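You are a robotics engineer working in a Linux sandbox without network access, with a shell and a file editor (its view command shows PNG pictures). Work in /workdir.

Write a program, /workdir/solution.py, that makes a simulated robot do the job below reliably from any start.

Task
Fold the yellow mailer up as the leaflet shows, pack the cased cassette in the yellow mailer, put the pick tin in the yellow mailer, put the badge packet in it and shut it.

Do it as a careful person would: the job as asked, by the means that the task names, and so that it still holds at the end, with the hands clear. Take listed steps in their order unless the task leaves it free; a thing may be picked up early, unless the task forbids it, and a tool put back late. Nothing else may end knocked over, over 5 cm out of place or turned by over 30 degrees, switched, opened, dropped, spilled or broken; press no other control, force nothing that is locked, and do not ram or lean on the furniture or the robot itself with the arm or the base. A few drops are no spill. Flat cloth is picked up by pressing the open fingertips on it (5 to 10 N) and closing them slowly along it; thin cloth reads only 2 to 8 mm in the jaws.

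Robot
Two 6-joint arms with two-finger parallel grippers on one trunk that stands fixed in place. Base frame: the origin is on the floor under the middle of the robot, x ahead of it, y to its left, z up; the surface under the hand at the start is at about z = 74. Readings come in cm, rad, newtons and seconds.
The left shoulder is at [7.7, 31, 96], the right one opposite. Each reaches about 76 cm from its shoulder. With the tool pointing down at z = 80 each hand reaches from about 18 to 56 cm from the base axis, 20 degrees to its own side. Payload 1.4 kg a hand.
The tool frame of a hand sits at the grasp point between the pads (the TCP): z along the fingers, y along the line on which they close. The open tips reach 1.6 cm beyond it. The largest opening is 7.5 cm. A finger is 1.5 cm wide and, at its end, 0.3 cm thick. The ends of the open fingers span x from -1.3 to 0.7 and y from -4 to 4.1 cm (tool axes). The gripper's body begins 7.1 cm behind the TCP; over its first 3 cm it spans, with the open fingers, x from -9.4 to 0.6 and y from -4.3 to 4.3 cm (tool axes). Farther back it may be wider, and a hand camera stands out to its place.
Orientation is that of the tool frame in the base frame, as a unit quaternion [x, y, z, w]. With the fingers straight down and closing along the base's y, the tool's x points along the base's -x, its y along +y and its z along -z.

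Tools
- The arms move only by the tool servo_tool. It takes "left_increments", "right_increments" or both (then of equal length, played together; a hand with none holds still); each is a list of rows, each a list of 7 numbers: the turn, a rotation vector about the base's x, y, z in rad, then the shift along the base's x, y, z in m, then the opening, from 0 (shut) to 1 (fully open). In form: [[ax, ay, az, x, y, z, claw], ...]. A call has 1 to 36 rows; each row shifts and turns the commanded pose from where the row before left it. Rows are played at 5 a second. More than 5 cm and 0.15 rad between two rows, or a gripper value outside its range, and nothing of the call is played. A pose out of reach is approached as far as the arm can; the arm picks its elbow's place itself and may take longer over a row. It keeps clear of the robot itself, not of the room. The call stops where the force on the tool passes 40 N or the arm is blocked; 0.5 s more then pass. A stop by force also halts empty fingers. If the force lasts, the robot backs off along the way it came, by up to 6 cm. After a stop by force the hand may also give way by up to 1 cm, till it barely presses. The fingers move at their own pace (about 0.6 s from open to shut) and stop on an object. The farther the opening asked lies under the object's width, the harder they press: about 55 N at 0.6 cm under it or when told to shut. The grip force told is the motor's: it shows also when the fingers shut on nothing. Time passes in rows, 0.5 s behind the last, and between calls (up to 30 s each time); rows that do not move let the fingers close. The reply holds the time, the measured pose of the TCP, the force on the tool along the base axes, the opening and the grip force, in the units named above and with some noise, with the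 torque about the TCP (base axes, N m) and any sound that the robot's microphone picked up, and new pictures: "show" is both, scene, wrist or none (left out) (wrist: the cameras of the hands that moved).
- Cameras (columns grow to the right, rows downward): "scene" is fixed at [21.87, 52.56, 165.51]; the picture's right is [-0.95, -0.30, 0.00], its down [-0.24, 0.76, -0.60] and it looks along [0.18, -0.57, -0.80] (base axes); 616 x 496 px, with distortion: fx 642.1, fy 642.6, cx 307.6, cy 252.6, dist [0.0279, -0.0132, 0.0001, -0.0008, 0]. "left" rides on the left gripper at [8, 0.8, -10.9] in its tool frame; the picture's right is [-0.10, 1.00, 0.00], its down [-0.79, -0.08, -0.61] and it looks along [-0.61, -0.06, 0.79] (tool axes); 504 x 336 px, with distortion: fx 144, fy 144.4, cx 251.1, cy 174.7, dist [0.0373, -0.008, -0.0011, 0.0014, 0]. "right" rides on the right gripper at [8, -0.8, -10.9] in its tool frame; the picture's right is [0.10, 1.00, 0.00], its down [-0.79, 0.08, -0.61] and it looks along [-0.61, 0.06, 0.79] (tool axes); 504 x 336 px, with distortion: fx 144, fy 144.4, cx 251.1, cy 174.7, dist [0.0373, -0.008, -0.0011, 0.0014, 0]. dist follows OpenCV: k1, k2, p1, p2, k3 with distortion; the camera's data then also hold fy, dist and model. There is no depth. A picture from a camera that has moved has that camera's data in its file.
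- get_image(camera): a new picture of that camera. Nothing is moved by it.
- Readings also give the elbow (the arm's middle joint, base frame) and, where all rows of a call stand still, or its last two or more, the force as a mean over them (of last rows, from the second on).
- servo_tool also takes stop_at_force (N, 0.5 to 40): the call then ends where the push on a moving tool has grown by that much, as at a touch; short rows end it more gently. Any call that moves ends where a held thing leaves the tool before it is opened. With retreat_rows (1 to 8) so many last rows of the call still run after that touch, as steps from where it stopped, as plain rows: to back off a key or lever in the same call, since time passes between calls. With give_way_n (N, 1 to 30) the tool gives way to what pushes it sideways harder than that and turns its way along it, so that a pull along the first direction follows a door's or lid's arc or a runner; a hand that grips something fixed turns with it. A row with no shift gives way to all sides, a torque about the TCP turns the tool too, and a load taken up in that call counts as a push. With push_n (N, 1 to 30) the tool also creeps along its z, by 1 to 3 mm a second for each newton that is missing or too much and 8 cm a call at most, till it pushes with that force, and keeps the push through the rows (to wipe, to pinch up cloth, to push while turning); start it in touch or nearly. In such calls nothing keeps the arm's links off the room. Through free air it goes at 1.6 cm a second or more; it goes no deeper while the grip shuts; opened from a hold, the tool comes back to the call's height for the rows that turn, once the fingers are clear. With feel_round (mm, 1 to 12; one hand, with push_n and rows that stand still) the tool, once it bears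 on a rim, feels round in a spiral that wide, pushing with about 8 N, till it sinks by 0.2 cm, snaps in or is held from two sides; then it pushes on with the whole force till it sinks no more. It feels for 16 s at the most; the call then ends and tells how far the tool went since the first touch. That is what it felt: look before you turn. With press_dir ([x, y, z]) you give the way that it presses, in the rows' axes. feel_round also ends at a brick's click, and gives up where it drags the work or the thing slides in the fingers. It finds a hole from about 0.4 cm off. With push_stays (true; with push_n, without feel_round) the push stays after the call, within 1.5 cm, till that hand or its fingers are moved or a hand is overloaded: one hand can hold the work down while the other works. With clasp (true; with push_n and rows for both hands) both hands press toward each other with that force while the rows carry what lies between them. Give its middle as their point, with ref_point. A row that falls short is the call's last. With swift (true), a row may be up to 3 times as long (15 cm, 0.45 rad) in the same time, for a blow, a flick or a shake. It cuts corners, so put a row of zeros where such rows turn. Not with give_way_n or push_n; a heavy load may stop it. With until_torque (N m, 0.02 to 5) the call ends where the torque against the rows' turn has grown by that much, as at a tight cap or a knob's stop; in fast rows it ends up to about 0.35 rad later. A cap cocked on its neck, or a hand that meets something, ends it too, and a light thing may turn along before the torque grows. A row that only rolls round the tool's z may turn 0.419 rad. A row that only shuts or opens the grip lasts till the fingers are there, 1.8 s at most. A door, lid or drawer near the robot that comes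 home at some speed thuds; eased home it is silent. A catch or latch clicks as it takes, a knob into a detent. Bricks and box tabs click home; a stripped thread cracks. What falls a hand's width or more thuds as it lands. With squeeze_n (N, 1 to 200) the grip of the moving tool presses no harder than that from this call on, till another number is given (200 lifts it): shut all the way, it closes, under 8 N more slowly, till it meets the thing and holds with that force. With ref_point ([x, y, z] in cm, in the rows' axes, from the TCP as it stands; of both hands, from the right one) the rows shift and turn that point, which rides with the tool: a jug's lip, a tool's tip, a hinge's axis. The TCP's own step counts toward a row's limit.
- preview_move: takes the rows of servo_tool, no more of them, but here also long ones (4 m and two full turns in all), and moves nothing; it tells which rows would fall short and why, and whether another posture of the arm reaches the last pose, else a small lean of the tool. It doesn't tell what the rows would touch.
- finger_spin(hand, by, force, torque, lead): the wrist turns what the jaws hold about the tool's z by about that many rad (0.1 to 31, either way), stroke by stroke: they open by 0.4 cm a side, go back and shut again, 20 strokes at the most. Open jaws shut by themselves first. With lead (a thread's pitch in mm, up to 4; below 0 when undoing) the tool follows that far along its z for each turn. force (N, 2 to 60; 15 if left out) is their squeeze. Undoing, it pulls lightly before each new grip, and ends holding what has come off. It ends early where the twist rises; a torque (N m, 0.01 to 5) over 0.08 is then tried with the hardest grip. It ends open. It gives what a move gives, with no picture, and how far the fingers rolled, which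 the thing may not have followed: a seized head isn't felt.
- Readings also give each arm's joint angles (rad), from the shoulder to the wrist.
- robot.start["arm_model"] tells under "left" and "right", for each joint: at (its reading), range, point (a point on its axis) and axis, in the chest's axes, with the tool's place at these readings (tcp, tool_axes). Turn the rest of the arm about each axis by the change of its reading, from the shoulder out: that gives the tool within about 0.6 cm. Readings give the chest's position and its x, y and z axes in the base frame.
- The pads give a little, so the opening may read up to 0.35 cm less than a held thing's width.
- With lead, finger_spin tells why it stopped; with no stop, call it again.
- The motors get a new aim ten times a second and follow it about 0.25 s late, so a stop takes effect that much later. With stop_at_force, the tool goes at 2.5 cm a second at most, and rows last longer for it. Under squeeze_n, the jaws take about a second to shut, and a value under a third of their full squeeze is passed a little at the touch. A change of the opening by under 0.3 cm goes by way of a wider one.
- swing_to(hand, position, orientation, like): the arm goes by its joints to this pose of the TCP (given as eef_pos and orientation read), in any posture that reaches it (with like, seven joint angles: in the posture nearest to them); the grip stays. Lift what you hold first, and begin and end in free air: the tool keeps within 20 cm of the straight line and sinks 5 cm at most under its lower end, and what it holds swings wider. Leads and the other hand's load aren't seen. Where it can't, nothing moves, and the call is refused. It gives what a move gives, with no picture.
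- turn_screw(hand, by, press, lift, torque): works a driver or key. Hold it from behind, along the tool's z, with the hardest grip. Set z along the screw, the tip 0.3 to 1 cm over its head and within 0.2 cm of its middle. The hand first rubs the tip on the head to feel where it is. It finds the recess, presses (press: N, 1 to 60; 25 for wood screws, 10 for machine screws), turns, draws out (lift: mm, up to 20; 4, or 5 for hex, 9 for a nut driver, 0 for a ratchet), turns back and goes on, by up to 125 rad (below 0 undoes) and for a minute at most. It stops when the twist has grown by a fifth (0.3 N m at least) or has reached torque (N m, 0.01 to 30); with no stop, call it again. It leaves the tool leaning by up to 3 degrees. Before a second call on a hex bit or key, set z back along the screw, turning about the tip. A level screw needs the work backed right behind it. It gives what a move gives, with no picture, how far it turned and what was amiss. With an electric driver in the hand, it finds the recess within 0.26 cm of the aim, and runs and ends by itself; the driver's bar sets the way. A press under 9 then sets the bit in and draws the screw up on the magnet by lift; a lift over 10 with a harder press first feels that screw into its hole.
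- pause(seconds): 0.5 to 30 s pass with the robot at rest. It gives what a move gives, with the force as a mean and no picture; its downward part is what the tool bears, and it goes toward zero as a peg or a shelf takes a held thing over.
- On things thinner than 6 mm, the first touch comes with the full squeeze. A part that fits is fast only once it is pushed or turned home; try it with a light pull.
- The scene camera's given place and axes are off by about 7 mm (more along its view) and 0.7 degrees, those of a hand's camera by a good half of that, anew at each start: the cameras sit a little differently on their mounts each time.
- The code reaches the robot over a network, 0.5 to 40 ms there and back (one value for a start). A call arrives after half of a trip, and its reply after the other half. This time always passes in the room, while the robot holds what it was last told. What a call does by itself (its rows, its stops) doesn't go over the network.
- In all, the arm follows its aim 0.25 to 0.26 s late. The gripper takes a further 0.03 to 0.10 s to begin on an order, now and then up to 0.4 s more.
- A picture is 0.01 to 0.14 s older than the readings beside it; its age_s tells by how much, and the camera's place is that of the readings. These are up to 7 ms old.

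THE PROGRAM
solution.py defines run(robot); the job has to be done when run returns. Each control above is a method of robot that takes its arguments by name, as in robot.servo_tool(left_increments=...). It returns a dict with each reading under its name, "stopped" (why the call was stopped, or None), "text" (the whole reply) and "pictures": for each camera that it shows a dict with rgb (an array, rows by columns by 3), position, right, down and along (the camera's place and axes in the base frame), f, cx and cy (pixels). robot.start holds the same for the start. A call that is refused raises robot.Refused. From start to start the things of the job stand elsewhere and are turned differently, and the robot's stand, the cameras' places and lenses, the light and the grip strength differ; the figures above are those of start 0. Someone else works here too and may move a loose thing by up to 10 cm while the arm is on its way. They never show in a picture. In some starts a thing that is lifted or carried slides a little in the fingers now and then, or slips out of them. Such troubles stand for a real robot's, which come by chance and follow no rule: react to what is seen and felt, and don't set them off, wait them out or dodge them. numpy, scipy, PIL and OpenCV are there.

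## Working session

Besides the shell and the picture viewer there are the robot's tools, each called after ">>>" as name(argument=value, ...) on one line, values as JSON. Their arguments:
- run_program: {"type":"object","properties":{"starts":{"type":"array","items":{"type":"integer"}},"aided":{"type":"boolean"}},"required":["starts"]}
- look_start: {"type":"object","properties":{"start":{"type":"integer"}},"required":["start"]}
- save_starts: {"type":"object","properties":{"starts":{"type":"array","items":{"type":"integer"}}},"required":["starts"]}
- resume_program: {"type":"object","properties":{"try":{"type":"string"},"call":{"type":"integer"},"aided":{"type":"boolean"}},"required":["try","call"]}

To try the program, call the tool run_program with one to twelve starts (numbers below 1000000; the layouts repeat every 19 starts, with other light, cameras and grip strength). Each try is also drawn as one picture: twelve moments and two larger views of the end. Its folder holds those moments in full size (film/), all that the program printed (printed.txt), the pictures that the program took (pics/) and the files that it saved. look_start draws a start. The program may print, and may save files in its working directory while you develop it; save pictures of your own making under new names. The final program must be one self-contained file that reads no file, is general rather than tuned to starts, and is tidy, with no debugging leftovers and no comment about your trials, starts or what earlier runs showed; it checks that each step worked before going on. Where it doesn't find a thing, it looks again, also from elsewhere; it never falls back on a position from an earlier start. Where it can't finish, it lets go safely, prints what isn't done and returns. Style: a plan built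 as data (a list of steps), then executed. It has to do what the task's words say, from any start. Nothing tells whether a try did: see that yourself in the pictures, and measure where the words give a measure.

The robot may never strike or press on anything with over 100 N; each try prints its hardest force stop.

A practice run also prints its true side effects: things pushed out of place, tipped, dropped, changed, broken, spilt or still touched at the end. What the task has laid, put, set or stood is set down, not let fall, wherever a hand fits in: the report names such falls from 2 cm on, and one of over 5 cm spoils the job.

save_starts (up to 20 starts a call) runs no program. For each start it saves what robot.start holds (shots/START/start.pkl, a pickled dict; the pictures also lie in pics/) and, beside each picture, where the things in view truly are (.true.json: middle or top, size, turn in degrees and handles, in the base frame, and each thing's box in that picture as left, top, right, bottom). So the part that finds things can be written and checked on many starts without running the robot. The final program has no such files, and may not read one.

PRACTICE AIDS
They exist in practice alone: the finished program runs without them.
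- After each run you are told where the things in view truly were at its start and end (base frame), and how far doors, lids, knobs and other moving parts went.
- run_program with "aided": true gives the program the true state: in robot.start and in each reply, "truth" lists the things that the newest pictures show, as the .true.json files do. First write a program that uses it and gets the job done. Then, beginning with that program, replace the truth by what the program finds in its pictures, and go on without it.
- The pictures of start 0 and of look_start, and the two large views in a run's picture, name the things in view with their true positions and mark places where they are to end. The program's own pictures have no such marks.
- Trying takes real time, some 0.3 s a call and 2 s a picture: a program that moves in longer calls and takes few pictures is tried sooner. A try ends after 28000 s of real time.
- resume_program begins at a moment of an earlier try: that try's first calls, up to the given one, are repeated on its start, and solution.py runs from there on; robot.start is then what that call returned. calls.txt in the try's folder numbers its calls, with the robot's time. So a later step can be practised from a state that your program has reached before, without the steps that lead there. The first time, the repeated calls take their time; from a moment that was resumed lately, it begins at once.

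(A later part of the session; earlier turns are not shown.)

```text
truly, at the end (base frame, cm): pick tin middle [38.4, -4.7, 75.1], turned -1.0 degrees; badge packet middle [37.5, 1.5, 75.1], turned -179.0 degrees; yellow mailer left wall top middle [38.8, 7.4, 81.5], turned to 85.8 degrees (shut 90.0, open 0.0); yellow mailer left lid wing middle [39.4, 6.7, 79.2], turned to 89.1 degrees (shut 90.0, open 0.0); yellow mailer left front ear middle [35.2, 7.3, 77.9], turned to 89.5 degrees (shut 90.0, open 0.0); yellow mailer left outer wall middle [38.8, 7.8, 77.8], turned to 89.6 degrees (shut 90.0, open 0.0); yellow mailer right wall top middle [39.2, -10.6, 81.5], turned to 88.4 degrees (shut 90.0, open 0.0); yellow mailer left inner wall middle [38.8, 7.1, 77.9], turned to 93.6 degrees (shut 90.0, open 0.0); yellow mailer right front ear middle [35.7, -10.7, 77.9], turned to 89.5 degrees (shut 90.0, open 0.0); yellow mailer right outer wall middle [39.2, -10.9, 77.8], turned to 89.6 degrees (shut 90.0, open 0.0); yellow mailer right lid wing middle [39.9, -9.8, 79.1], turned to 89.1 degrees (shut 90.0, open 0.0); yellow mailer right inner wall middle [39.2, -10.2, 77.9], turned to 91.1 degrees (shut 90.0, open 0.0); yellow mailer lid middle [39.8, -1.6, 81.9], turned to 90.8 degrees (shut 90.0, open 0.0); purple plug middle [28.4, 31.1, 74.6], turned 0.0 degrees; yellow mailer tuck flap middle [33.7, -1.7, 79.1], turned to 86.9 degrees (shut 90.0, open 0.0); yellow mailer front wall middle [32.8, -1.7, 77.8], turned to 85.2 degrees (shut 90.0, open 0.0)
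truly, parts that move: yellow mailer left inner wall turns from 90 (shut) to 0 (open) degrees: 0 at the start, -0.1 to 120.4 on the way, 93.6 at the end; yellow mailer right back ear turns from 90 (shut) to 0 (open) degrees: 0 at the start, 0 to 172 on the way, 89.5 at the end; yellow mailer left wall top turns from 90 (shut) to 0 (open) degrees: 0 at the start, -0.1 to 98.8 on the way, 85.8 at the end; yellow mailer right outer wall turns from 90 (shut) to 0 (open) degrees: -0 at the start, -0.1 to 90.4 on the way, 89.6 at the end; yellow mailer left outer wall turns from 90 (shut) to 0 (open) degrees: -0 at the start, -0.1 to 90.4 on the way, 89.6 at the end; yellow mailer right wall top turns from 90 (shut) to 0 (open) degrees: 0 at the start, 0 to 90.8 on the way, 88.4 at the end; yellow mailer back wall turns from 90 (shut) to 0 (open) degrees: -0 at the start, -0.1 to 92.3 on the way, 84.6 at the end; yellow mailer left front ear turns from 90 (shut) to 0 (open) degrees: -0 at the start, -21.1 to 166.2 on the way, 89.5 at the end
Trouble (make room for folding): the arms stopped in row 7 (right hand): the held thing left the tool; the commanded pose is now the measured one.
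Not yet done: make room for folding.
Trouble (make room for folding): the arms stopped in row 3 (left hand): the force on the tool passed its limit at 40 N (the readings are from after the stop); the commanded pose is now the measured one.
Not yet done: make room for folding.
ALL DONE t 832.5

start 141: the program ran to its end; ended at 775 s after 597 calls; force stops 0; side effects: none; picture: runs/085_start141/film.png
truly, at the start (base frame, cm): yellow mailer middle [45.3, 2.0, 74.1], turned -57.0 degrees; cased cassette middle [58.2, -30.9, 77.4], turned -14.0 degrees; yellow mailer inside top [45.7, 2.2, 74.3], turned -57.0 degrees; pick tin middle [58.3, 32.5, 74.8], turned 25.0 degrees; badge packet middle [43.7, 35.6, 74.8], turned -179.0 degrees; red plug middle [34.4, 52.1, 74.6], turned 0.0 degrees; yellow plug middle [37.4, 51.8, 74.6], turned 0.0 degrees; yellow mailer front wall middle [37.3, -3.1, 74.1], turned to -0.0 degrees (shut 90.0, open 0.0); blue plug middle [40.4, 47.7, 74.6], turned 0.0 degrees; yellow mailer right front ear middle [43.7, -12.9, 74.1], turned to -0.0 degrees (shut 90.0, open 0.0); purple plug middle [43.4, 46.1, 74.6], turned 0.0 degrees; yellow mailer left front ear middle [31.1, 6.7, 74.1], turned to -0.0 degrees (shut 90.0, open 0.0); yellow mailer right outer wall middle [52.4, -8.9, 74.1], turned to -0.0 degrees (shut 90.0, open 0.0); yellow mailer right wall top middle [54.5, -12.3, 74.1], turned to 0.0 degrees (shut 90.0, open 0.0); modular synthesiser middle [53.3, 66.5, 77.1], turned -90.0 degrees; yellow mailer left outer wall middle [38.3, 12.9, 74.1], turned to -0.0 degrees (shut 90.0, open 0.0)
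truly, at the end (base frame, cm): yellow mailer left wall top middle [40.0, 8.1, 81.5], turned to 86.2 degrees (shut 90.0, open 0.0); yellow mailer left front ear middle [36.5, 8.2, 77.8], turned to 89.5 degrees (shut 90.0, open 0.0); yellow mailer left outer wall middle [40.0, 8.5, 77.8], turned to 89.6 degrees (shut 90.0, open 0.0); yellow mailer left inner wall middle [40.0, 7.7, 77.9], turned to 93.3 degrees (shut 90.0, open 0.0); yellow mailer left lid wing middle [40.9, 7.3, 78.6], turned to 89.2 degrees (shut 90.0, open 0.0); yellow mailer right wall top middle [39.3, -9.9, 81.5], turned to 85.6 degrees (shut 90.0, open 0.0); yellow mailer right front ear middle [35.8, -9.8, 77.8], turned to 89.5 degrees (shut 90.0, open 0.0); yellow mailer right outer wall middle [39.3, -10.2, 77.8], turned to 89.6 degrees (shut 90.0, open 0.0); yellow mailer right inner wall middle [39.4, -9.5, 77.9], turned to 93.9 degrees (shut 90.0, open 0.0); yellow mailer right lid wing middle [40.3, -9.2, 78.6], turned to 89.2 degrees (shut 90.0, open 0.0); yellow mailer right back ear middle [42.9, -10.0, 77.9], turned to 89.5 degrees (shut 90.0, open 0.0); yellow mailer lid middle [40.5, -0.9, 81.3], turned to 96.8 degrees (shut 90.0, open 0.0); yellow mailer tuck flap middle [34.4, -0.7, 77.9], turned to 82.1 degrees (shut 90.0, open 0.0); yellow mailer front wall middle [33.5, -0.7, 77.8], turned to 86.0 degrees (shut 90.0, open 0.0); yellow mailer back wall middle [45.9, -1.1, 77.8], turned to 84.3 degrees (shut 90.0, open 0.0); purple plug middle [43.4, 46.1, 74.6], turned 0.0 degrees
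truly, parts that move: yellow mailer front wall turns from 90 (shut) to 0 (open) degrees: -0 at the start, -0 to 144.8 on the way, 86 at the end; yellow mailer right front ear turns from 90 (shut) to 0 (open) degrees: -0 at the start, -22.6 to 163.9 on the way, 89.5 at the end; yellow mailer left front ear turns from 90 (shut) to 0 (open) degrees: -0 at the start, -22.6 to 164.1 on the way, 89.5 at the end; yellow mailer right outer wall turns from 90 (shut) to 0 (open) degrees: -0 at the start, -0.2 to 90.4 on the way, 89.6 at the end; yellow mailer right wall top turns from 90 (shut) to 0 (open) degrees: 0 at the start, -0.1 to 90.3 on the way, 85.6 at the end; yellow mailer left outer wall turns from 90 (shut) to 0 (open) degrees: -0 at the start, -0 to 90.4 on the way, 89.6 at the end; yellow mailer left wall top turns from 90 (shut) to 0 (open) degrees: 0 at the start, -0.2 to 98.1 on the way, 86.2 at the end; yellow mailer left inner wall turns from 90 (shut) to 0 (open) degrees: 0 at the start, -0.1 to 119.5 on the way, 93.3 at the end
Not yet done: square the blank up.
Not yet done: square the blank up.
Trouble (fold the lid's wings in): the arms fell short with the left hand.
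Not yet done: fold the lid's wings in.
ALL DONE t 775.0

start 142: the program ran to its end; ended at 760 s after 585 calls; force stops 0; side effects: none; picture: runs/085_start142/film.png
truly, at the start (base frame, cm): yellow mailer middle [39.5, -17.7, 74.1], turned -100.0 degrees; cased cassette middle [36.0, -46.9, 77.4], turned 4.0 degrees; yellow mailer inside top [39.9, -17.7, 74.3], turned -100.0 degrees; pick tin middle [51.8, 9.9, 74.8], turned 173.0 degrees; badge packet middle [41.9, 17.4, 74.8], turned 154.0 degrees; yellow mailer left front ear middle [32.1, -4.6, 74.1], turned to -0.0 degrees (shut 90.0, open 0.0); yellow mailer right front ear middle [28.2, -27.6, 74.1], turned to -0.0 degrees (shut 90.0, open 0.0); yellow mailer right outer wall middle [37.3, -30.5, 74.1], turned to -0.0 degrees (shut 90.0, open 0.0); yellow mailer front wall middle [30.1, -16.1, 74.1], turned to -0.0 degrees (shut 90.0, open 0.0); yellow mailer left wall top middle [42.3, -0.9, 74.1], turned to 0.0 degrees (shut 90.0, open 0.0); yellow mailer left inner wall middle [43.0, 2.9, 74.1], turned to 0.0 degrees (shut 90.0, open 0.0); yellow mailer right wall top middle [36.6, -34.4, 74.1], turned to 0.0 degrees (shut 90.0, open 0.0); yellow mailer left outer wall middle [41.6, -4.9, 74.1], turned to -0.0 degrees (shut 90.0, open 0.0); yellow mailer right inner wall middle [36.0, -38.3, 74.1], turned to 0.0 degrees (shut 90.0, open 0.0); yellow mailer right back ear middle [46.8, -30.7, 74.1], turned to 0.0 degrees (shut 90.0, open 0.0); yellow mailer back wall middle [48.9, -19.3, 74.1], turned to -0.0 degrees (shut 90.0, open 0.0)
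truly, at the end (base frame, cm): yellow mailer middle [42.3, -0.4, 74.1], turned -94.0 degrees; cased cassette middle [46.7, 1.1, 77.7], turned 86.0 degrees; yellow mailer inside top [42.7, -0.4, 74.3], turned -94.0 degrees; pick tin middle [41.5, -3.5, 75.1], turned 176.0 degrees; badge packet middle [41.8, 2.6, 75.1], turned 175.0 degrees; yellow mailer left wall top middle [43.0, 8.6, 81.5], turned to 84.4 degrees (shut 90.0, open 0.0); yellow mailer left lid wing middle [47.7, 9.0, 87.2], turned to 55.6 degrees (shut 90.0, open 0.0); yellow mailer left front ear middle [39.5, 8.8, 77.8], turned to 89.5 degrees (shut 90.0, open 0.0); yellow mailer right lid wing middle [46.3, -10.5, 87.2], turned to 54.1 degrees (shut 90.0, open 0.0); yellow mailer right wall top middle [41.7, -9.4, 81.5], turned to 87.5 degrees (shut 90.0, open 0.0); yellow mailer left outer wall middle [43.0, 8.9, 77.8], turned to 89.6 degrees (shut 90.0, open 0.0); yellow mailer left inner wall middle [43.0, 8.2, 77.9], turned to 95.0 degrees (shut 90.0, open 0.0); yellow mailer right front ear middle [38.2, -9.1, 77.8], turned to 89.5 degrees (shut 90.0, open 0.0); yellow mailer right outer wall middle [41.6, -9.7, 77.8], turned to 89.6 degrees (shut 90.0, open 0.0); yellow mailer right inner wall middle [41.7, -9.0, 77.9], turned to 91.9 degrees (shut 90.0, open 0.0); purple plug middle [38.4, 31.1, 74.6], turned 0.0 degrees
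truly, parts that move: yellow mailer left front ear turns from 90 (shut) to 0 (open) degrees: -0 at the start, -20.6 to 165.3 on the way, 89.5 at the end; yellow mailer right front ear turns from 90 (shut) to 0 (open) degrees: -0 at the start, -20.6 to 163.9 on the way, 89.5 at the end; yellow mailer right outer wall turns from 90 (shut) to 0 (open) degrees: -0 at the start, -0.6 to 90.4 on the way, 89.6 at the end; yellow mailer front wall turns from 90 (shut) to 0 (open) degrees: -0 at the start, -0 to 144 on the way, 85.8 at the end; yellow mailer left wall top turns from 90 (shut) to 0 (open) degrees: 0 at the start, 0 to 99 on the way, 84.4 at the end; yellow mailer left inner wall turns from 90 (shut) to 0 (open) degrees: 0 at the start, -0.1 to 120.7 on the way, 95 at the end; yellow mailer right wall top turns from 90 (shut) to 0 (open) degrees: 0 at the start, -0.5 to 90.8 on the way, 87.5 at the end; yellow mailer left outer wall turns from 90 (shut) to 0 (open) degrees: -0 at the start, -0.1 to 90.4 on the way, 89.6 at the end
Trouble (fold the lid's wings in): the arms fell short with the left hand.
Not yet done: fold the lid's wings in.
Trouble (fold the lid's wings in): the arms fell short with the left hand.
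Not yet done: fold the lid's wings in.
Trouble (fold the lid's wings in): the arms fell short with the left hand.
Not yet done: fold the lid's wings in.
Trouble (fold the lid's wings in): the arms fell short with the left hand.
Not yet done: fold the lid's wings in.
Trouble (fold the lid's wings in): the arms fell short with the left hand.
Not yet done: fold the lid's wings in.
FAILED at 22 fold the lid's wings in t 760.0

start 143: the program ran to its end; ended at 809 s after 605 calls; force stops 3, the hardest at 41 N; side effects: none; picture: runs/085_start143/film.png
truly, at the start (base frame, cm): yellow mailer middle [27.3, 5.0, 74.1], turned -65.0 degrees; cased cassette middle [43.7, -29.5, 77.4], turned -3.0 degrees; yellow mailer inside top [27.6, 5.1, 74.3], turned -65.0 degrees; pick tin middle [49.7, 34.9, 74.8], turned -50.0 degrees; badge packet middle [34.1, 32.8, 74.8], turned -130.0 degrees; yellow mailer left back ear middle [30.9, 19.5, 74.1], turned to 0.0 degrees (shut 90.0, open 0.0); yellow mailer right outer wall middle [32.7, -6.8, 74.1], turned to -0.0 degrees (shut 90.0, open 0.0); yellow mailer right front ear middle [23.6, -9.6, 74.1], turned to -0.0 degrees (shut 90.0, open 0.0); yellow mailer left lid wing middle [39.9, 22.8, 74.1], turned to 0.0 degrees (shut 90.0, open 0.0); yellow mailer right wall top middle [34.4, -10.5, 74.1], turned to 0.0 degrees (shut 90.0, open 0.0); yellow mailer front wall middle [18.6, 1.0, 74.1], turned to -0.0 degrees (shut 90.0, open 0.0); yellow mailer right inner wall middle [36.1, -14.0, 74.1], turned to 0.0 degrees (shut 90.0, open 0.0); yellow mailer left outer wall middle [21.8, 16.8, 74.1], turned to -0.0 degrees (shut 90.0, open 0.0); yellow mailer back wall middle [36.0, 9.0, 74.1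], turned to -0.0 degrees (shut 90.0, open 0.0); yellow mailer right back ear middle [40.7, -1.7, 74.1], turned to 0.0 degrees (shut 90.0, open 0.0); yellow mailer left wall top middle [20.1, 20.4, 74.1], turned to 0.0 degrees (shut 90.0, open 0.0)
truly, at the end (base frame, cm): yellow mailer middle [38.5, -1.0, 74.1], turned -92.0 degrees; yellow mailer left wall top middle [38.8, 8.0, 81.5], turned to 85.6 degrees (shut 90.0, open 0.0); yellow mailer right wall top middle [38.2, -10.0, 81.5], turned to 87.7 degrees (shut 90.0, open 0.0); yellow mailer left front ear middle [35.3, 8.1, 77.8], turned to 89.5 degrees (shut 90.0, open 0.0); yellow mailer left outer wall middle [38.8, 8.4, 77.8], turned to 89.6 degrees (shut 90.0, open 0.0); yellow mailer left lid wing middle [39.5, 7.2, 78.6], turned to 89.2 degrees (shut 90.0, open 0.0); yellow mailer left inner wall middle [38.8, 7.7, 77.9], turned to 93.8 degrees (shut 90.0, open 0.0); yellow mailer right front ear middle [34.7, -9.9, 77.8], turned to 89.5 degrees (shut 90.0, open 0.0); yellow mailer right outer wall middle [38.2, -10.3, 77.8], turned to 89.6 degrees (shut 90.0, open 0.0); yellow mailer right lid wing middle [39.0, -9.2, 78.6], turned to 89.2 degrees (shut 90.0, open 0.0); yellow mailer right inner wall middle [38.2, -9.6, 77.9], turned to 91.7 degrees (shut 90.0, open 0.0); yellow mailer lid middle [39.2, -1.0, 81.3], turned to 95.3 degrees (shut 90.0, open 0.0); yellow mailer tuck flap middle [33.2, -0.8, 78.0], turned to 83.6 degrees (shut 90.0, open 0.0); yellow mailer front wall middle [32.3, -0.8, 77.8], turned to 85.9 degrees (shut 90.0, open 0.0); yellow mailer back wall middle [44.7, -1.2, 77.8], turned to 85.5 degrees (shut 90.0, open 0.0); purple plug middle [28.4, 46.1, 74.6], turned 0.0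 degrees
truly, parts that move: yellow mailer left back ear turns from 90 (shut) to 0 (open) degrees: 0 at the start, 0 to 172 on the way, 89.5 at the end; yellow mailer right outer wall turns from 90 (shut) to 0 (open) degrees: -0 at the start, -0.4 to 90.4 on the way, 89.6 at the end; yellow mailer right front ear turns from 90 (shut) to 0 (open) degrees: -0 at the start, -26.2 to 165.2 on the way, 89.5 at the end; yellow mailer left lid wing turns from 90 (shut) to 0 (open) degrees: 0 at the start, -1.8 to 96.2 on the way, 89.2 at the end; yellow mailer right wall top turns from 90 (shut) to 0 (open) degrees: 0 at the start, -0.2 to 90.8 on the way, 87.7 at the end; yellow mailer front wall turns from 90 (shut) to 0 (open) degrees: -0 at the start, -0 to 146 on the way, 85.9 at the end; yellow mailer right inner wall turns from 90 (shut) to 0 (open) degrees: 0 at the start, -0.1 to 120.5 on the way, 91.7 at the end; yellow mailer left outer wall turns from 90 (shut) to 0 (open) degrees: -0 at the start, -0.2 to 90.4 on the way, 89.6 at the end
Not yet done: square the blank up.
Trouble (crease the front wall): the arms stopped in row 18 (left hand): the force on the tool passed its limit at 41 N (the readings are from after the stop); the commanded pose is now the measured one.
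Not yet done: crease the front wall.
Trouble (crease the front wall): the arms stopped in row 5 (left hand): the force on the tool passed its limit at 40 N (the readings are from after the stop); the commanded pose is now the measured one.
Not yet done: crease the front wall.
Trouble (stand the front wall up): the arms stopped in row 3 (right hand): the force on the tool passed its limit at 40 N (the readings are from after the stop); the commanded pose is now the measured one.
Not yet done: stand the front wall up.
ALL DONE t 809.1

start 147: the program ran to its end; ended at 751 s after 569 calls; force stops 1, the hardest at 40 N; side effects: none; picture: runs/085_start147/film.png
truly, at the start (base frame, cm): yellow mailer middle [44.2, -7.7, 74.1], turned -109.0 degrees; cased cassette middle [47.1, -42.4, 77.4], turned -21.0 degrees; yellow mailer inside top [44.6, -7.8, 74.3], turned -109.0 degrees; pick tin middle [69.8, 14.3, 74.8], turned 36.0 degrees; badge packet middle [51.2, 26.2, 74.8], turned 70.0 degrees; yellow mailer left front ear middle [39.1, 6.4, 74.1], turned to -0.0 degrees (shut 90.0, open 0.0); yellow mailer front wall middle [35.2, -4.6, 74.1], turned to -0.0 degrees (shut 90.0, open 0.0); yellow mailer right front ear middle [31.5, -15.7, 74.1], turned to -0.0 degrees (shut 90.0, open 0.0); yellow mailer left outer wall middle [48.4, 4.6, 74.1], turned to -0.0 degrees (shut 90.0, open 0.0); yellow mailer left wall top middle [49.7, 8.4, 74.1], turned to 0.0 degrees (shut 90.0, open 0.0); yellow mailer left inner wall middle [51.0, 12.1, 74.1], turned to 0.0 degrees (shut 90.0, open 0.0); yellow mailer right outer wall middle [40.0, -20.0, 74.1], turned to -0.0 degrees (shut 90.0, open 0.0); yellow mailer right wall top middle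 [38.7, -23.8, 74.1], turned to 0.0 degrees (shut 90.0, open 0.0); yellow mailer right inner wall middle [37.4, -27.5, 74.1], turned to 0.0 degrees (shut 90.0, open 0.0); yellow mailer right back ear middle [49.3, -21.8, 74.1], turned to 0.0 degrees (shut 90.0, open 0.0); yellow mailer left back ear middle [56.9, 0.2, 74.1], turned to 0.0 degrees (shut 90.0, open 0.0)
truly, at the end (base frame, cm): yellow mailer left wall top middle [39.7, 7.4, 81.5], turned to 84.9 degrees (shut 90.0, open 0.0); yellow mailer right wall top middle [40.2, -10.6, 81.4], turned to 91.1 degrees (shut 90.0, open 0.0); yellow mailer left front ear middle [36.2, 7.3, 77.9], turned to 89.5 degrees (shut 90.0, open 0.0); yellow mailer right front ear middle [36.7, -10.7, 77.9], turned to 89.5 degrees (shut 90.0, open 0.0); yellow mailer left outer wall middle [39.7, 7.8, 77.8], turned to 89.6 degrees (shut 90.0, open 0.0); yellow mailer left lid wing middle [40.6, 6.7, 78.6], turned to 89.2 degrees (shut 90.0, open 0.0); yellow mailer left inner wall middle [39.7, 7.1, 77.9], turned to 94.5 degrees (shut 90.0, open 0.0); yellow mailer right outer wall middle [40.2, -10.9, 77.8], turned to 89.6 degrees (shut 90.0, open 0.0); yellow mailer right inner wall middle [40.2, -10.2, 77.8], turned to 88.3 degrees (shut 90.0, open 0.0); yellow mailer right lid wing middle [41.0, -9.8, 78.6], turned to 89.2 degrees (shut 90.0, open 0.0); yellow mailer lid middle [40.7, -1.6, 81.3], turned to 96.2 degrees (shut 90.0, open 0.0); yellow mailer tuck flap middle [34.7, -1.7, 77.9], turned to 82.7 degrees (shut 90.0, open 0.0); yellow mailer front wall middle [33.8, -1.8, 77.8], turned to 85.8 degrees (shut 90.0, open 0.0); purple plug middle [43.4, 36.1, 74.6], turned 0.0 degrees; blue plug middle [40.4, 37.7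, 74.6], turned 0.0 degrees; yellow mailer back wall middle [46.1, -1.4, 77.8], turned to 84.9 degrees (shut 90.0, open 0.0)
truly, parts that move: yellow mailer left front ear turns from 90 (shut) to 0 (open) degrees: -0 at the start, -22.1 to 164.7 on the way, 89.5 at the end; yellow mailer front wall turns from 90 (shut) to 0 (open) degrees: -0 at the start, -0 to 144.5 on the way, 85.8 at the end; yellow mailer right front ear turns from 90 (shut) to 0 (open) degrees: -0 at the start, -22.1 to 164.7 on the way, 89.5 at the end; yellow mailer left outer wall turns from 90 (shut) to 0 (open) degrees: -0 at the start, -0.2 to 90.4 on the way, 89.6 at the end; yellow mailer left wall top turns from 90 (shut) to 0 (open) degrees: 0 at the start, -0.2 to 99.2 on the way, 84.9 at the end; yellow mailer left inner wall turns from 90 (shut) to 0 (open) degrees: 0 at the start, -0.1 to 120 on the way, 94.5 at the end; yellow mailer right outer wall turns from 90 (shut) to 0 (open) degrees: -0 at the start, -0.2 to 90.4 on the way, 89.6 at the end; yellow mailer right wall top turns from 90 (shut) to 0 (open) degrees: 0 at the start, -0.1 to 99.1 on the way, 91.1 at the end
Not yet done: make room for folding.
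Trouble (make room for folding): the left fingers read 0.0 cm.
Not yet done: make room for folding.
Not yet done: square the blank up.
ALL DONE t 751.1

start 149: the program ran to its end; ended at 809 s after 627 calls; force stops 0; side effects: none; picture: runs/085_start149/film.png
truly, at the start (base frame, cm): yellow mailer middle [46.2, -18.3, 74.1], turned -103.0 degrees; cased cassette middle [41.1, -48.4, 77.4], turned 2.0 degrees; yellow mailer inside top [46.6, -18.4, 74.3], turned -103.0 degrees; pick tin middle [46.8, 17.3, 74.8], turned 143.0 degrees; badge packet middle [38.8, 5.0, 74.8], turned 20.0 degrees; yellow plug middle [37.4, 36.8, 74.6], turned 0.0 degrees; red plug middle [34.4, 37.1, 74.6], turned 0.0 degrees; blue plug middle [40.4, 32.7, 74.6], turned 0.0 degrees; purple plug middle [43.4, 31.1, 74.6], turned 0.0 degrees; modular synthesiser middle [53.3, 51.5, 77.1], turned -90.0 degrees; yellow mailer right front ear middle [34.5, -27.6, 74.1], turned to -0.0 degrees (shut 90.0, open 0.0); yellow mailer front wall middle [37.0, -16.2, 74.1], turned to -0.0 degrees (shut 90.0, open 0.0); yellow mailer right outer wall middle [43.3, -31.0, 74.1], turned to -0.0 degrees (shut 90.0, open 0.0); yellow mailer right wall top middle [42.5, -34.9, 74.1], turned to 0.0 degrees (shut 90.0, open 0.0); yellow mailer right inner wall middle [41.6, -38.7, 74.1], turned to 0.0 degrees (shut 90.0, open 0.0); yellow mailer left front ear middle [39.7, -4.9, 74.1], turned to -0.0 degrees (shut 90.0, open 0.0)
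truly, at the end (base frame, cm): pick tin middle [39.5, -4.7, 75.1], turned 178.0 degrees; badge packet middle [39.6, 1.7, 75.1], turned 1.0 degrees; yellow mailer left wall top middle [40.8, 7.8, 81.5], turned to 85.7 degrees (shut 90.0, open 0.0); yellow mailer left front ear middle [37.3, 7.8, 77.8], turned to 89.5 degrees (shut 90.0, open 0.0); yellow mailer right wall top middle [40.9, -10.2, 81.5], turned to 90.1 degrees (shut 90.0, open 0.0); yellow mailer left lid wing middle [41.5, 7.1, 79.0], turned to 89.1 degrees (shut 90.0, open 0.0); yellow mailer left outer wall middle [40.8, 8.2, 77.8], turned to 89.6 degrees (shut 90.0, open 0.0); yellow mailer left inner wall middle [40.8, 7.4, 77.9], turned to 93.8 degrees (shut 90.0, open 0.0); yellow mailer right front ear middle [37.4, -10.2, 77.8], turned to 89.5 degrees (shut 90.0, open 0.0); yellow mailer right outer wall middle [40.9, -10.5, 77.8], turned to 89.6 degrees (shut 90.0, open 0.0); yellow mailer right lid wing middle [41.6, -9.4, 79.0], turned to 89.1 degrees (shut 90.0, open 0.0); yellow mailer right inner wall middle [40.9, -9.8, 77.9], turned to 89.3 degrees (shut 90.0, open 0.0); yellow mailer lid middle [41.7, -1.2, 81.7], turned to 92.5 degrees (shut 90.0, open 0.0); yellow mailer tuck flap middle [35.6, -1.2, 78.7], turned to 85.8 degrees (shut 90.0, open 0.0); purple plug middle [43.4, 31.1, 74.6], turned 0.0 degrees; blue plug middle [40.4, 32.7, 74.6], turned 0.0 degrees
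truly, parts that move: yellow mailer right front ear turns from 90 (shut) to 0 (open) degrees: -0 at the start, -22.8 to 164.2 on the way, 89.5 at the end; yellow mailer front wall turns from 90 (shut) to 0 (open) degrees: -0 at the start, -0 to 144.8 on the way, 85.8 at the end; yellow mailer right outer wall turns from 90 (shut) to 0 (open) degrees: -0 at the start, -0.3 to 90.4 on the way, 89.6 at the end; yellow mailer right wall top turns from 90 (shut) to 0 (open) degrees: 0 at the start, -0.1 to 99.4 on the way, 90.1 at the end; yellow mailer right inner wall turns from 90 (shut) to 0 (open) degrees: 0 at the start, -0.1 to 106.9 on the way, 89.3 at the end; yellow mailer left front ear turns from 90 (shut) to 0 (open) degrees: -0 at the start, -22.8 to 165.8 on the way, 89.5 at the end; yellow mailer left wall top turns from 90 (shut) to 0 (open) degrees: 0 at the start, -0.1 to 99.1 on the way, 85.7 at the end; yellow mailer left outer wall turns from 90 (shut) to 0 (open) degrees: -0 at the start, -0.2 to 90.4 on the way, 89.6 at the end
Not yet done: square the blank up.
Trouble (fold the lid's wings in): the arms fell short with the left hand.
Not yet done: fold the lid's wings in.
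Trouble (fold the lid's wings in): the arms fell short with the left hand.
Not yet done: fold the lid's wings in.
Trouble (fold the lid's wings in): the arms fell short with the left hand.
Not yet done: fold the lid's wings in.
Trouble (fold the lid's wings in): the arms fell short with the left hand.
Not yet done: fold the lid's wings in.
ALL DONE t 808.7

start 150: the program ran to its end; ended at 71 s after 71 calls; force stops 0; side effects: none; picture: runs/085_start150/film.png
truly, at the start (base frame, cm): yellow mailer middle [27.9, -7.2, 74.1], turned -107.0 degrees; cased cassette middle [32.8, -40.0, 77.4], turned 11.0 degrees; yellow mailer inside top [28.2, -7.3, 74.3], turned -107.0 degrees; pick tin middle [20.7, 12.5, 74.8], turned 18.0 degrees; badge packet middle [33.2, 25.3, 74.8], turned -42.0 degrees; yellow mailer right back ear middle [33.5, -21.0, 74.1], turned to 0.0 degrees (shut 90.0, open 0.0); yellow mailer right outer wall middle [24.1, -19.6, 74.1], turned to -0.0 degrees (shut 90.0, open 0.0); yellow mailer right wall top middle [23.0, -23.4, 74.1], turned to 0.0 degrees (shut 90.0, open 0.0); yellow mailer right lid wing middle [42.8, -23.1, 74.1], turned to 0.0 degrees (shut 90.0, open 0.0); yellow mailer right inner wall middle [21.8, -27.2, 74.1], turned to 0.0 degrees (shut 90.0, open 0.0); yellow mailer back wall middle [37.0, -9.9, 74.1], turned to -0.0 degrees (shut 90.0, open 0.0); yellow mailer left front ear middle [22.2, 6.7, 74.1], turned to -0.0 degrees (shut 90.0, open 0.0); yellow mailer lid middle [46.0, -12.7, 74.1], turned to -0.0 degrees (shut 90.0, open 0.0); yellow mailer left wall top middle [32.8, 9.1, 74.1], turned to 0.0 degrees (shut 90.0, open 0.0); yellow mailer left outer wall middle [31.6,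 5.3, 74.1], turned to -0.0 degrees (shut 90.0, open 0.0); yellow mailer left inner wall middle [33.9, 12.8, 74.1], turned to 0.0 degrees (shut 90.0, open 0.0)
truly, at the end (base frame, cm): yellow mailer middle [27.9, -7.2, 74.1], turned -107.0 degrees; cased cassette middle [32.8, -40.0, 77.4], turned 11.0 degrees; yellow mailer inside top [28.2, -7.3, 74.3], turned -107.0 degrees; pick tin middle [20.7, 12.5, 74.8], turned 18.0 degrees; badge packet middle [33.2, 25.3, 74.8], turned -42.0 degrees; yellow mailer right back ear middle [33.5, -21.0, 74.1], turned to 0.0 degrees (shut 90.0, open 0.0); yellow mailer left inner wall middle [33.9, 12.8, 74.1], turned to 0.0 degrees (shut 90.0, open 0.0); yellow mailer left wall top middle [32.8, 9.1, 74.1], turned to 0.0 degrees (shut 90.0, open 0.0); yellow mailer right lid wing middle [42.8, -23.1, 74.1], turned to 0.0 degrees (shut 90.0, open 0.0); yellow mailer right wall top middle [23.0, -23.4, 74.1], turned to 0.0 degrees (shut 90.0, open 0.0); yellow mailer right outer wall middle [24.1, -19.6, 74.1], turned to -0.0 degrees (shut 90.0, open 0.0); yellow mailer right inner wall middle [21.8, -27.2, 74.1], turned to 0.0 degrees (shut 90.0, open 0.0); yellow mailer left outer wall middle [31.6, 5.3, 74.1], turned to -0.0 degrees (shut 90.0, open 0.0); yellow mailer back wall middle [37.0, -9.9, 74.1], turned to -0.0 degrees (shut 90.0, open 0.0); yellow mailer left front ear middle [22.2, 6.7, 74.1], turned to -0.0 degrees (shut 90.0, open 0.0); yellow mailer lid middle [46.0, -12.7, 74.1], turned to -0.0 degrees (shut 90.0, open 0.0)
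truly, parts that move: yellow mailer right back ear turns from 90 (shut) to 0 (open) degrees: 0 at the start, 0 to 0 on the way, 0 at the end; yellow mailer right outer wall turns from 90 (shut) to 0 (open) degrees: -0 at the start, -0 to -0 on the way, -0 at the end; yellow mailer right wall top turns from 90 (shut) to 0 (open) degrees: 0 at the start, 0 to 0 on the way, 0 at the end; yellow mailer right lid wing turns from 90 (shut) to 0 (open) degrees: 0 at the start, 0 to 0 on the way, 0 at the end; yellow mailer right inner wall turns from 90 (shut) to 0 (open) degrees: 0 at the start, 0 to 0 on the way, 0 at the end; yellow mailer back wall turns from 90 (shut) to 0 (open) degrees: -0 at the start, -0 to -0 on the way, -0 at the end; yellow mailer left front ear turns from 90 (shut) to 0 (open) degrees: -0 at the start, -0 to -0 on the way, -0 at the end; yellow mailer lid turns from 90 (shut) to 0 (open) degrees: -0 at the start, -0 to -0 on the way, -0 at the end
Trouble (bring far things within reach): there is no room round the pick tin.
Not yet done: bring far things within reach.
Trouble (bring far things within reach): there is no room round the pick tin.
Not yet done: bring far things within reach.
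Trouble (bring far things within reach): there is no room round the pick tin.
Not yet done: bring far things within reach.
Trouble (bring far things within reach): there is no room round the pick tin.
Not yet done: bring far things within reach.
Trouble (bring far things within reach): there is no room round the pick tin.
Not yet done: bring far things within reach.
Trouble (bring far things within reach): there is no room round the pick tin.
Not yet done: bring far things within reach.
FAILED at 1 bring far things within reach t 70.3

start 151: the program ran to its end; ended at 676 s after 501 calls; force stops 0; side effects: none; picture: runs/085_start151/film.png
truly, at the start (base frame, cm): yellow mailer middle [24.7, -12.9, 74.1], turned -79.0 degrees; cased cassette middle [50.4, -41.9, 77.4], turned -1.0 degrees; yellow mailer inside top [25.1, -12.8, 74.3], turned -79.0 degrees; pick tin middle [38.3, 17.5, 74.8], turned 12.0 degrees; badge packet middle [51.2, 7.6, 74.8], turned -22.0 degrees; yellow mailer left back ear middle [31.8, 0.3, 74.1], turned to 0.0 degrees (shut 90.0, open 0.0); yellow mailer left wall top middle [21.5, 3.8, 74.1], turned to 0.0 degrees (shut 90.0, open 0.0); yellow mailer left outer wall middle [22.3, -0.1, 74.1], turned to -0.0 degrees (shut 90.0, open 0.0); yellow mailer left inner wall middle [20.8, 7.7, 74.1], turned to 0.0 degrees (shut 90.0, open 0.0); yellow mailer left lid wing middle [41.3, 1.4, 74.1], turned to 0.0 degrees (shut 90.0, open 0.0); yellow mailer right back ear middle [36.2, -22.5, 74.1], turned to 0.0 degrees (shut 90.0, open 0.0); yellow mailer right outer wall middle [27.2, -25.6, 74.1], turned to -0.0 degrees (shut 90.0, open 0.0); yellow mailer back wall middle [34.1, -11.1, 74.1], turned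 to -0.0 degrees (shut 90.0, open 0.0); yellow mailer left front ear middle [13.3, -3.2, 74.1], turned to -0.0 degrees (shut 90.0, open 0.0); yellow mailer right wall top middle [27.9, -29.5, 74.1], turned to 0.0 degrees (shut 90.0, open 0.0); yellow mailer right lid wing middle [45.4, -20.0, 74.1], turned to 0.0 degrees (shut 90.0, open 0.0)
truly, at the end (base frame, cm): pick tin middle [37.9, -5.4, 75.1], turned 3.0 degrees; badge packet middle [37.6, 0.9, 75.1], turned 2.0 degrees; yellow mailer left wall top middle [38.1, 7.1, 81.5], turned to 86.6 degrees (shut 90.0, open 0.0); yellow mailer right wall top middle [38.5, -10.9, 81.5], turned to 87.6 degrees (shut 90.0, open 0.0); yellow mailer left front ear middle [34.6, 7.0, 77.8], turned to 89.5 degrees (shut 90.0, open 0.0); yellow mailer left lid wing middle [38.8, 6.4, 79.0], turned to 89.1 degrees (shut 90.0, open 0.0); yellow mailer left outer wall middle [38.1, 7.5, 77.8], turned to 89.6 degrees (shut 90.0, open 0.0); yellow mailer left inner wall middle [38.1, 6.7, 77.9], turned to 92.9 degrees (shut 90.0, open 0.0); yellow mailer right front ear middle [35.0, -11.0, 77.8], turned to 89.5 degrees (shut 90.0, open 0.0); yellow mailer right outer wall middle [38.5, -11.2, 77.8], turned to 89.6 degrees (shut 90.0, open 0.0); yellow mailer right lid wing middle [39.2, -10.1, 79.0], turned to 89.1 degrees (shut 90.0, open 0.0); yellow mailer right inner wall middle [38.5, -10.5, 77.9], turned to 91.9 degrees (shut 90.0, open 0.0); yellow mailer lid middle [39.1, -1.9, 81.7], turned to 92.5 degrees (shut 90.0, open 0.0); purple plug middle [28.4, 31.1, 74.6], turned 0.0 degrees; yellow mailer tuck flap middle [33.0, -2.0, 78.7], turned to 85.9 degrees (shut 90.0, open 0.0); yellow mailer front wall middle [32.1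, -2.0, 77.8], turned to 86.0 degrees (shut 90.0, open 0.0)
truly, parts that move: yellow mailer left back ear turns from 90 (shut) to 0 (open) degrees: 0 at the start, 0 to 172 on the way, 89.5 at the end; yellow mailer left wall top turns from 90 (shut) to 0 (open) degrees: 0 at the start, -0.1 to 99 on the way, 86.6 at the end; yellow mailer left outer wall turns from 90 (shut) to 0 (open) degrees: -0 at the start, -0.1 to 90.4 on the way, 89.6 at the end; yellow mailer left inner wall turns from 90 (shut) to 0 (open) degrees: 0 at the start, -0.2 to 119.4 on the way, 92.9 at the end; yellow mailer left lid wing turns from 90 (shut) to 0 (open) degrees: 0 at the start, -1.2 to 95.7 on the way, 89.1 at the end; yellow mailer right back ear turns from 90 (shut) to 0 (open) degrees: 0 at the start, 0 to 172 on the way, 89.5 at the end; yellow mailer right outer wall turns from 90 (shut) to 0 (open) degrees: -0 at the start, -0.3 to 90.4 on the way, 89.6 at the end; yellow mailer back wall turns from 90 (shut) to 0 (open) degrees: -0 at the start, -0 to 92.3 on the way, 84.9 at the end
ALL DONE t 675.9

start 152: the program ran to its end; ended at 757 s after 541 calls; force stops 0; side effects: none; picture: runs/085_start152/film.png
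truly, at the start (base frame, cm): yellow mailer middle [33.8, -5.7, 74.1], turned -123.0 degrees; cased cassette middle [44.9, -38.7, 77.4], turned -26.0 degrees; yellow mailer inside top [34.1, -5.9, 74.3], turned -123.0 degrees; pick tin middle [66.3, 20.4, 74.8], turned -179.0 degrees; badge packet middle [56.6, 25.4, 74.8], turned 176.0 degrees; yellow mailer left front ear middle [32.1, 9.1, 74.1], turned to -0.0 degrees (shut 90.0, open 0.0); yellow mailer left outer wall middle [40.8, 5.2, 74.1], turned to -0.0 degrees (shut 90.0, open 0.0); yellow mailer left wall top middle [42.9, 8.6, 74.1], turned to 0.0 degrees (shut 90.0, open 0.0); yellow mailer front wall middle [25.8, -0.6, 74.1], turned to -0.0 degrees (shut 90.0, open 0.0); yellow mailer left inner wall middle [45.1, 11.9, 74.1], turned to 0.0 degrees (shut 90.0, open 0.0); yellow mailer right outer wall middle [26.8, -16.7, 74.1], turned to -0.0 degrees (shut 90.0, open 0.0); yellow mailer right wall top middle [24.6, -20.0, 74.1], turned to 0.0 degrees (shut 90.0, open 0.0); yellow mailer right back ear middle [35.4, -20.6, 74.1], turned to 0.0 degrees (shut 90.0, open 0.0); yellow mailer left back ear middle [48.0, -1.0, 74.1], turned to 0.0 degrees (shut 90.0, open 0.0); yellow mailer right front ear middle [19.6, -10.5, 74.1], turned to -0.0 degrees (shut 90.0, open 0.0); yellow mailer right inner wall middle [22.5, -23.3, 74.1], turned to 0.0 degrees (shut 90.0, open 0.0)
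truly, at the end (base frame, cm): pick tin middle [38.3, -4.6, 75.1], turned 177.0 degrees; badge packet middle [38.3, 1.4, 75.1], turned 178.0 degrees; yellow mailer left wall top middle [39.6, 7.5, 81.5], turned to 85.7 degrees (shut 90.0, open 0.0); yellow mailer right wall top middle [38.9, -10.5, 81.5], turned to 89.3 degrees (shut 90.0, open 0.0); yellow mailer left front ear middle [36.1, 7.6, 77.9], turned to 89.5 degrees (shut 90.0, open 0.0); yellow mailer left lid wing middle [40.3, 6.7, 79.0], turned to 89.1 degrees (shut 90.0, open 0.0); yellow mailer left outer wall middle [39.6, 7.8, 77.8], turned to 89.6 degrees (shut 90.0, open 0.0); yellow mailer left inner wall middle [39.6, 7.1, 77.9], turned to 93.7 degrees (shut 90.0, open 0.0); yellow mailer right front ear middle [35.4, -10.4, 77.9], turned to 89.5 degrees (shut 90.0, open 0.0); yellow mailer right outer wall middle [38.9, -10.9, 77.8], turned to 89.6 degrees (shut 90.0, open 0.0); yellow mailer right lid wing middle [39.7, -9.8, 79.0], turned to 89.1 degrees (shut 90.0, open 0.0); yellow mailer right inner wall middle [38.9, -10.1, 77.9], turned to 90.1 degrees (shut 90.0, open 0.0); yellow mailer right back ear middle [42.5, -10.6, 77.9], turned to 89.5 degrees (shut 90.0, open 0.0); yellow mailer lid middle [40.1, -1.5, 81.7], turned to 92.5 degrees (shut 90.0, open 0.0); yellow mailer tuck flap middle [34.0, -1.3, 78.8], turned to 85.6 degrees (shut 90.0, open 0.0); yellow mailer front wall middle [33.1, -1.3, 77.8], turned to 85.4 degrees (shut 90.0, open 0.0)
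truly, parts that move: yellow mailer left front ear turns from 90 (shut) to 0 (open) degrees: -0 at the start, -19.2 to 165.2 on the way, 89.5 at the end; yellow mailer left outer wall turns from 90 (shut) to 0 (open) degrees: -0 at the start, -0.2 to 90.4 on the way, 89.6 at the end; yellow mailer left wall top turns from 90 (shut) to 0 (open) degrees: 0 at the start, -0.2 to 98.4 on the way, 85.7 at the end; yellow mailer front wall turns from 90 (shut) to 0 (open) degrees: -0 at the start, -0 to 143.5 on the way, 85.4 at the end; yellow mailer left inner wall turns from 90 (shut) to 0 (open) degrees: 0 at the start, 0 to 119.9 on the way, 93.7 at the end; yellow mailer right outer wall turns from 90 (shut) to 0 (open) degrees: -0 at the start, -0.2 to 90.4 on the way, 89.6 at the end; yellow mailer right wall top turns from 90 (shut) to 0 (open) degrees: 0 at the start, 0 to 98.2 on the way, 89.3 at the end; yellow mailer right back ear turns from 90 (shut) to 0 (open) degrees: 0 at the start, 0 to 172 on the way, 89.5 at the end
Not yet done: bring far things within reach.
Not yet done: bring far things within reach.
ALL DONE t 757.1

start 153: the program ran to its end; ended at 743 s after 605 calls; force stops 0; side effects: none; picture: runs/085_start153/film.png
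truly, at the start (base frame, cm): yellow mailer middle [42.7, 8.6, 74.1], turned -105.0 degrees; cased cassette middle [43.9, -31.1, 77.4], turned 5.0 degrees; yellow mailer inside top [43.1, 8.5, 74.3], turned -105.0 degrees; pick tin middle [57.3, 37.4, 74.8], turned 33.0 degrees; badge packet middle [36.1, 37.6, 74.8], turned -1.0 degrees; yellow mailer right front ear middle [30.7, -0.3, 74.1], turned to -0.0 degrees (shut 90.0, open 0.0); yellow mailer left front ear middle [36.6, 22.3, 74.1], turned to -0.0 degrees (shut 90.0, open 0.0); yellow mailer left inner wall middle [48.0, 28.9, 74.1], turned to 0.0 degrees (shut 90.0, open 0.0); yellow mailer left wall top middle [47.0, 25.1, 74.1], turned to 0.0 degrees (shut 90.0, open 0.0); yellow mailer left outer wall middle [46.0, 21.2, 74.1], turned to -0.0 degrees (shut 90.0, open 0.0); yellow mailer right wall top middle [38.5, -7.8, 74.1], turned to 0.0 degrees (shut 90.0, open 0.0); yellow mailer right outer wall middle [39.5, -3.9, 74.1], turned to -0.0 degrees (shut 90.0, open 0.0); yellow mailer right inner wall middle [37.5, -11.6, 74.1], turned to 0.0 degrees (shut 90.0, open 0.0); yellow mailer front wall middle [33.5, 11.0, 74.1], turned to -0.0 degrees (shut 90.0, open 0.0); purple plug middle [43.4, 46.1, 74.6], turned 0.0 degrees; blue plug middle [40.4, 47.7, 74.6], turned 0.0 degrees
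truly, at the end (base frame, cm): yellow mailer middle [42.5, -0.6, 74.1], turned -97.0 degrees; cased cassette middle [46.5, 0.9, 77.7], turned 82.0 degrees; yellow mailer inside top [42.9, -0.7, 74.3], turned -97.0 degrees; pick tin middle [41.0, -4.0, 75.1], turned -9.0 degrees; badge packet middle [41.8, 2.3, 75.1], turned -7.0 degrees; yellow mailer left wall top middle [43.5, 8.3, 81.5], turned to 83.3 degrees (shut 90.0, open 0.0); yellow mailer left lid wing middle [48.2, 8.5, 87.2], turned to 56.0 degrees (shut 90.0, open 0.0); yellow mailer left front ear middle [40.0, 8.7, 77.8], turned to 89.5 degrees (shut 90.0, open 0.0); yellow mailer right lid wing middle [46.0, -10.9, 87.2], turned to 53.2 degrees (shut 90.0, open 0.0); yellow mailer right wall top middle [41.4, -9.6, 81.5], turned to 80.8 degrees (shut 90.0, open 0.0); yellow mailer left outer wall middle [43.5, 8.7, 77.8], turned to 89.6 degrees (shut 90.0, open 0.0); yellow mailer left inner wall middle [43.5, 8.0, 77.9], turned to 96.0 degrees (shut 90.0, open 0.0); yellow mailer right front ear middle [37.9, -9.2, 77.8], turned to 89.5 degrees (shut 90.0, open 0.0); yellow mailer right outer wall middle [41.4, -9.9, 77.8], turned to 89.6 degrees (shut 90.0, open 0.0); yellow mailer right inner wall middle [41.5, -9.2, 78.0], turned to 98.5 degrees (shut 90.0, open 0.0); yellow mailer front wall middle [36.3, 0.1, 77.8], turned to 86.0 degrees (shut 90.0, open 0.0)
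truly, parts that move: yellow mailer right front ear turns from 90 (shut) to 0 (open) degrees: -0 at the start, -19.8 to 162.2 on the way, 89.5 at the end; yellow mailer left front ear turns from 90 (shut) to 0 (open) degrees: -0 at the start, -19.8 to 163 on the way, 89.5 at the end; yellow mailer left inner wall turns from 90 (shut) to 0 (open) degrees: 0 at the start, -0.2 to 121.1 on the way, 96 at the end; yellow mailer left wall top turns from 90 (shut) to 0 (open) degrees: 0 at the start, 0 to 99 on the way, 83.3 at the end; yellow mailer left outer wall turns from 90 (shut) to 0 (open) degrees: -0 at the start, -0.1 to 90.4 on the way, 89.6 at the end; yellow mailer right wall top turns from 90 (shut) to 0 (open) degrees: 0 at the start, 0 to 90.8 on the way, 80.8 at the end; yellow mailer right outer wall turns from 90 (shut) to 0 (open) degrees: -0 at the start, -0.1 to 90.5 on the way, 89.6 at the end; yellow mailer right inner wall turns from 90 (shut) to 0 (open) degrees: 0 at the start, -0.1 to 121.2 on the way, 98.5 at the end
Not yet done: bend the back wall further.
Trouble (fold the lid's wings in): the arms fell short with the left hand.
Not yet done: fold the lid's wings in.
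Trouble (fold the lid's wings in): the arms fell short with the left hand.
Not yet done: fold the lid's wings in.
Trouble (fold the lid's wings in): the arms stopped in row 13 (left hand): the arm was blocked (arm near the other arm); the commanded pose is now the measured one.
Not yet done: fold the lid's wings in.
Trouble (fold the lid's wings in): the arms stopped in row 13 (left hand): the arm was blocked (arm near the other arm); the commanded pose is now the measured one.
Not yet done: fold the lid's wings in.
Trouble (fold the lid's wings in): the arms stopped in row 13 (left hand): the arm was blocked (arm near the other arm); the commanded pose is now the measured one.
Not yet done: fold the lid's wings in.
FAILED at 22 fold the lid's wings in t 742.8
```

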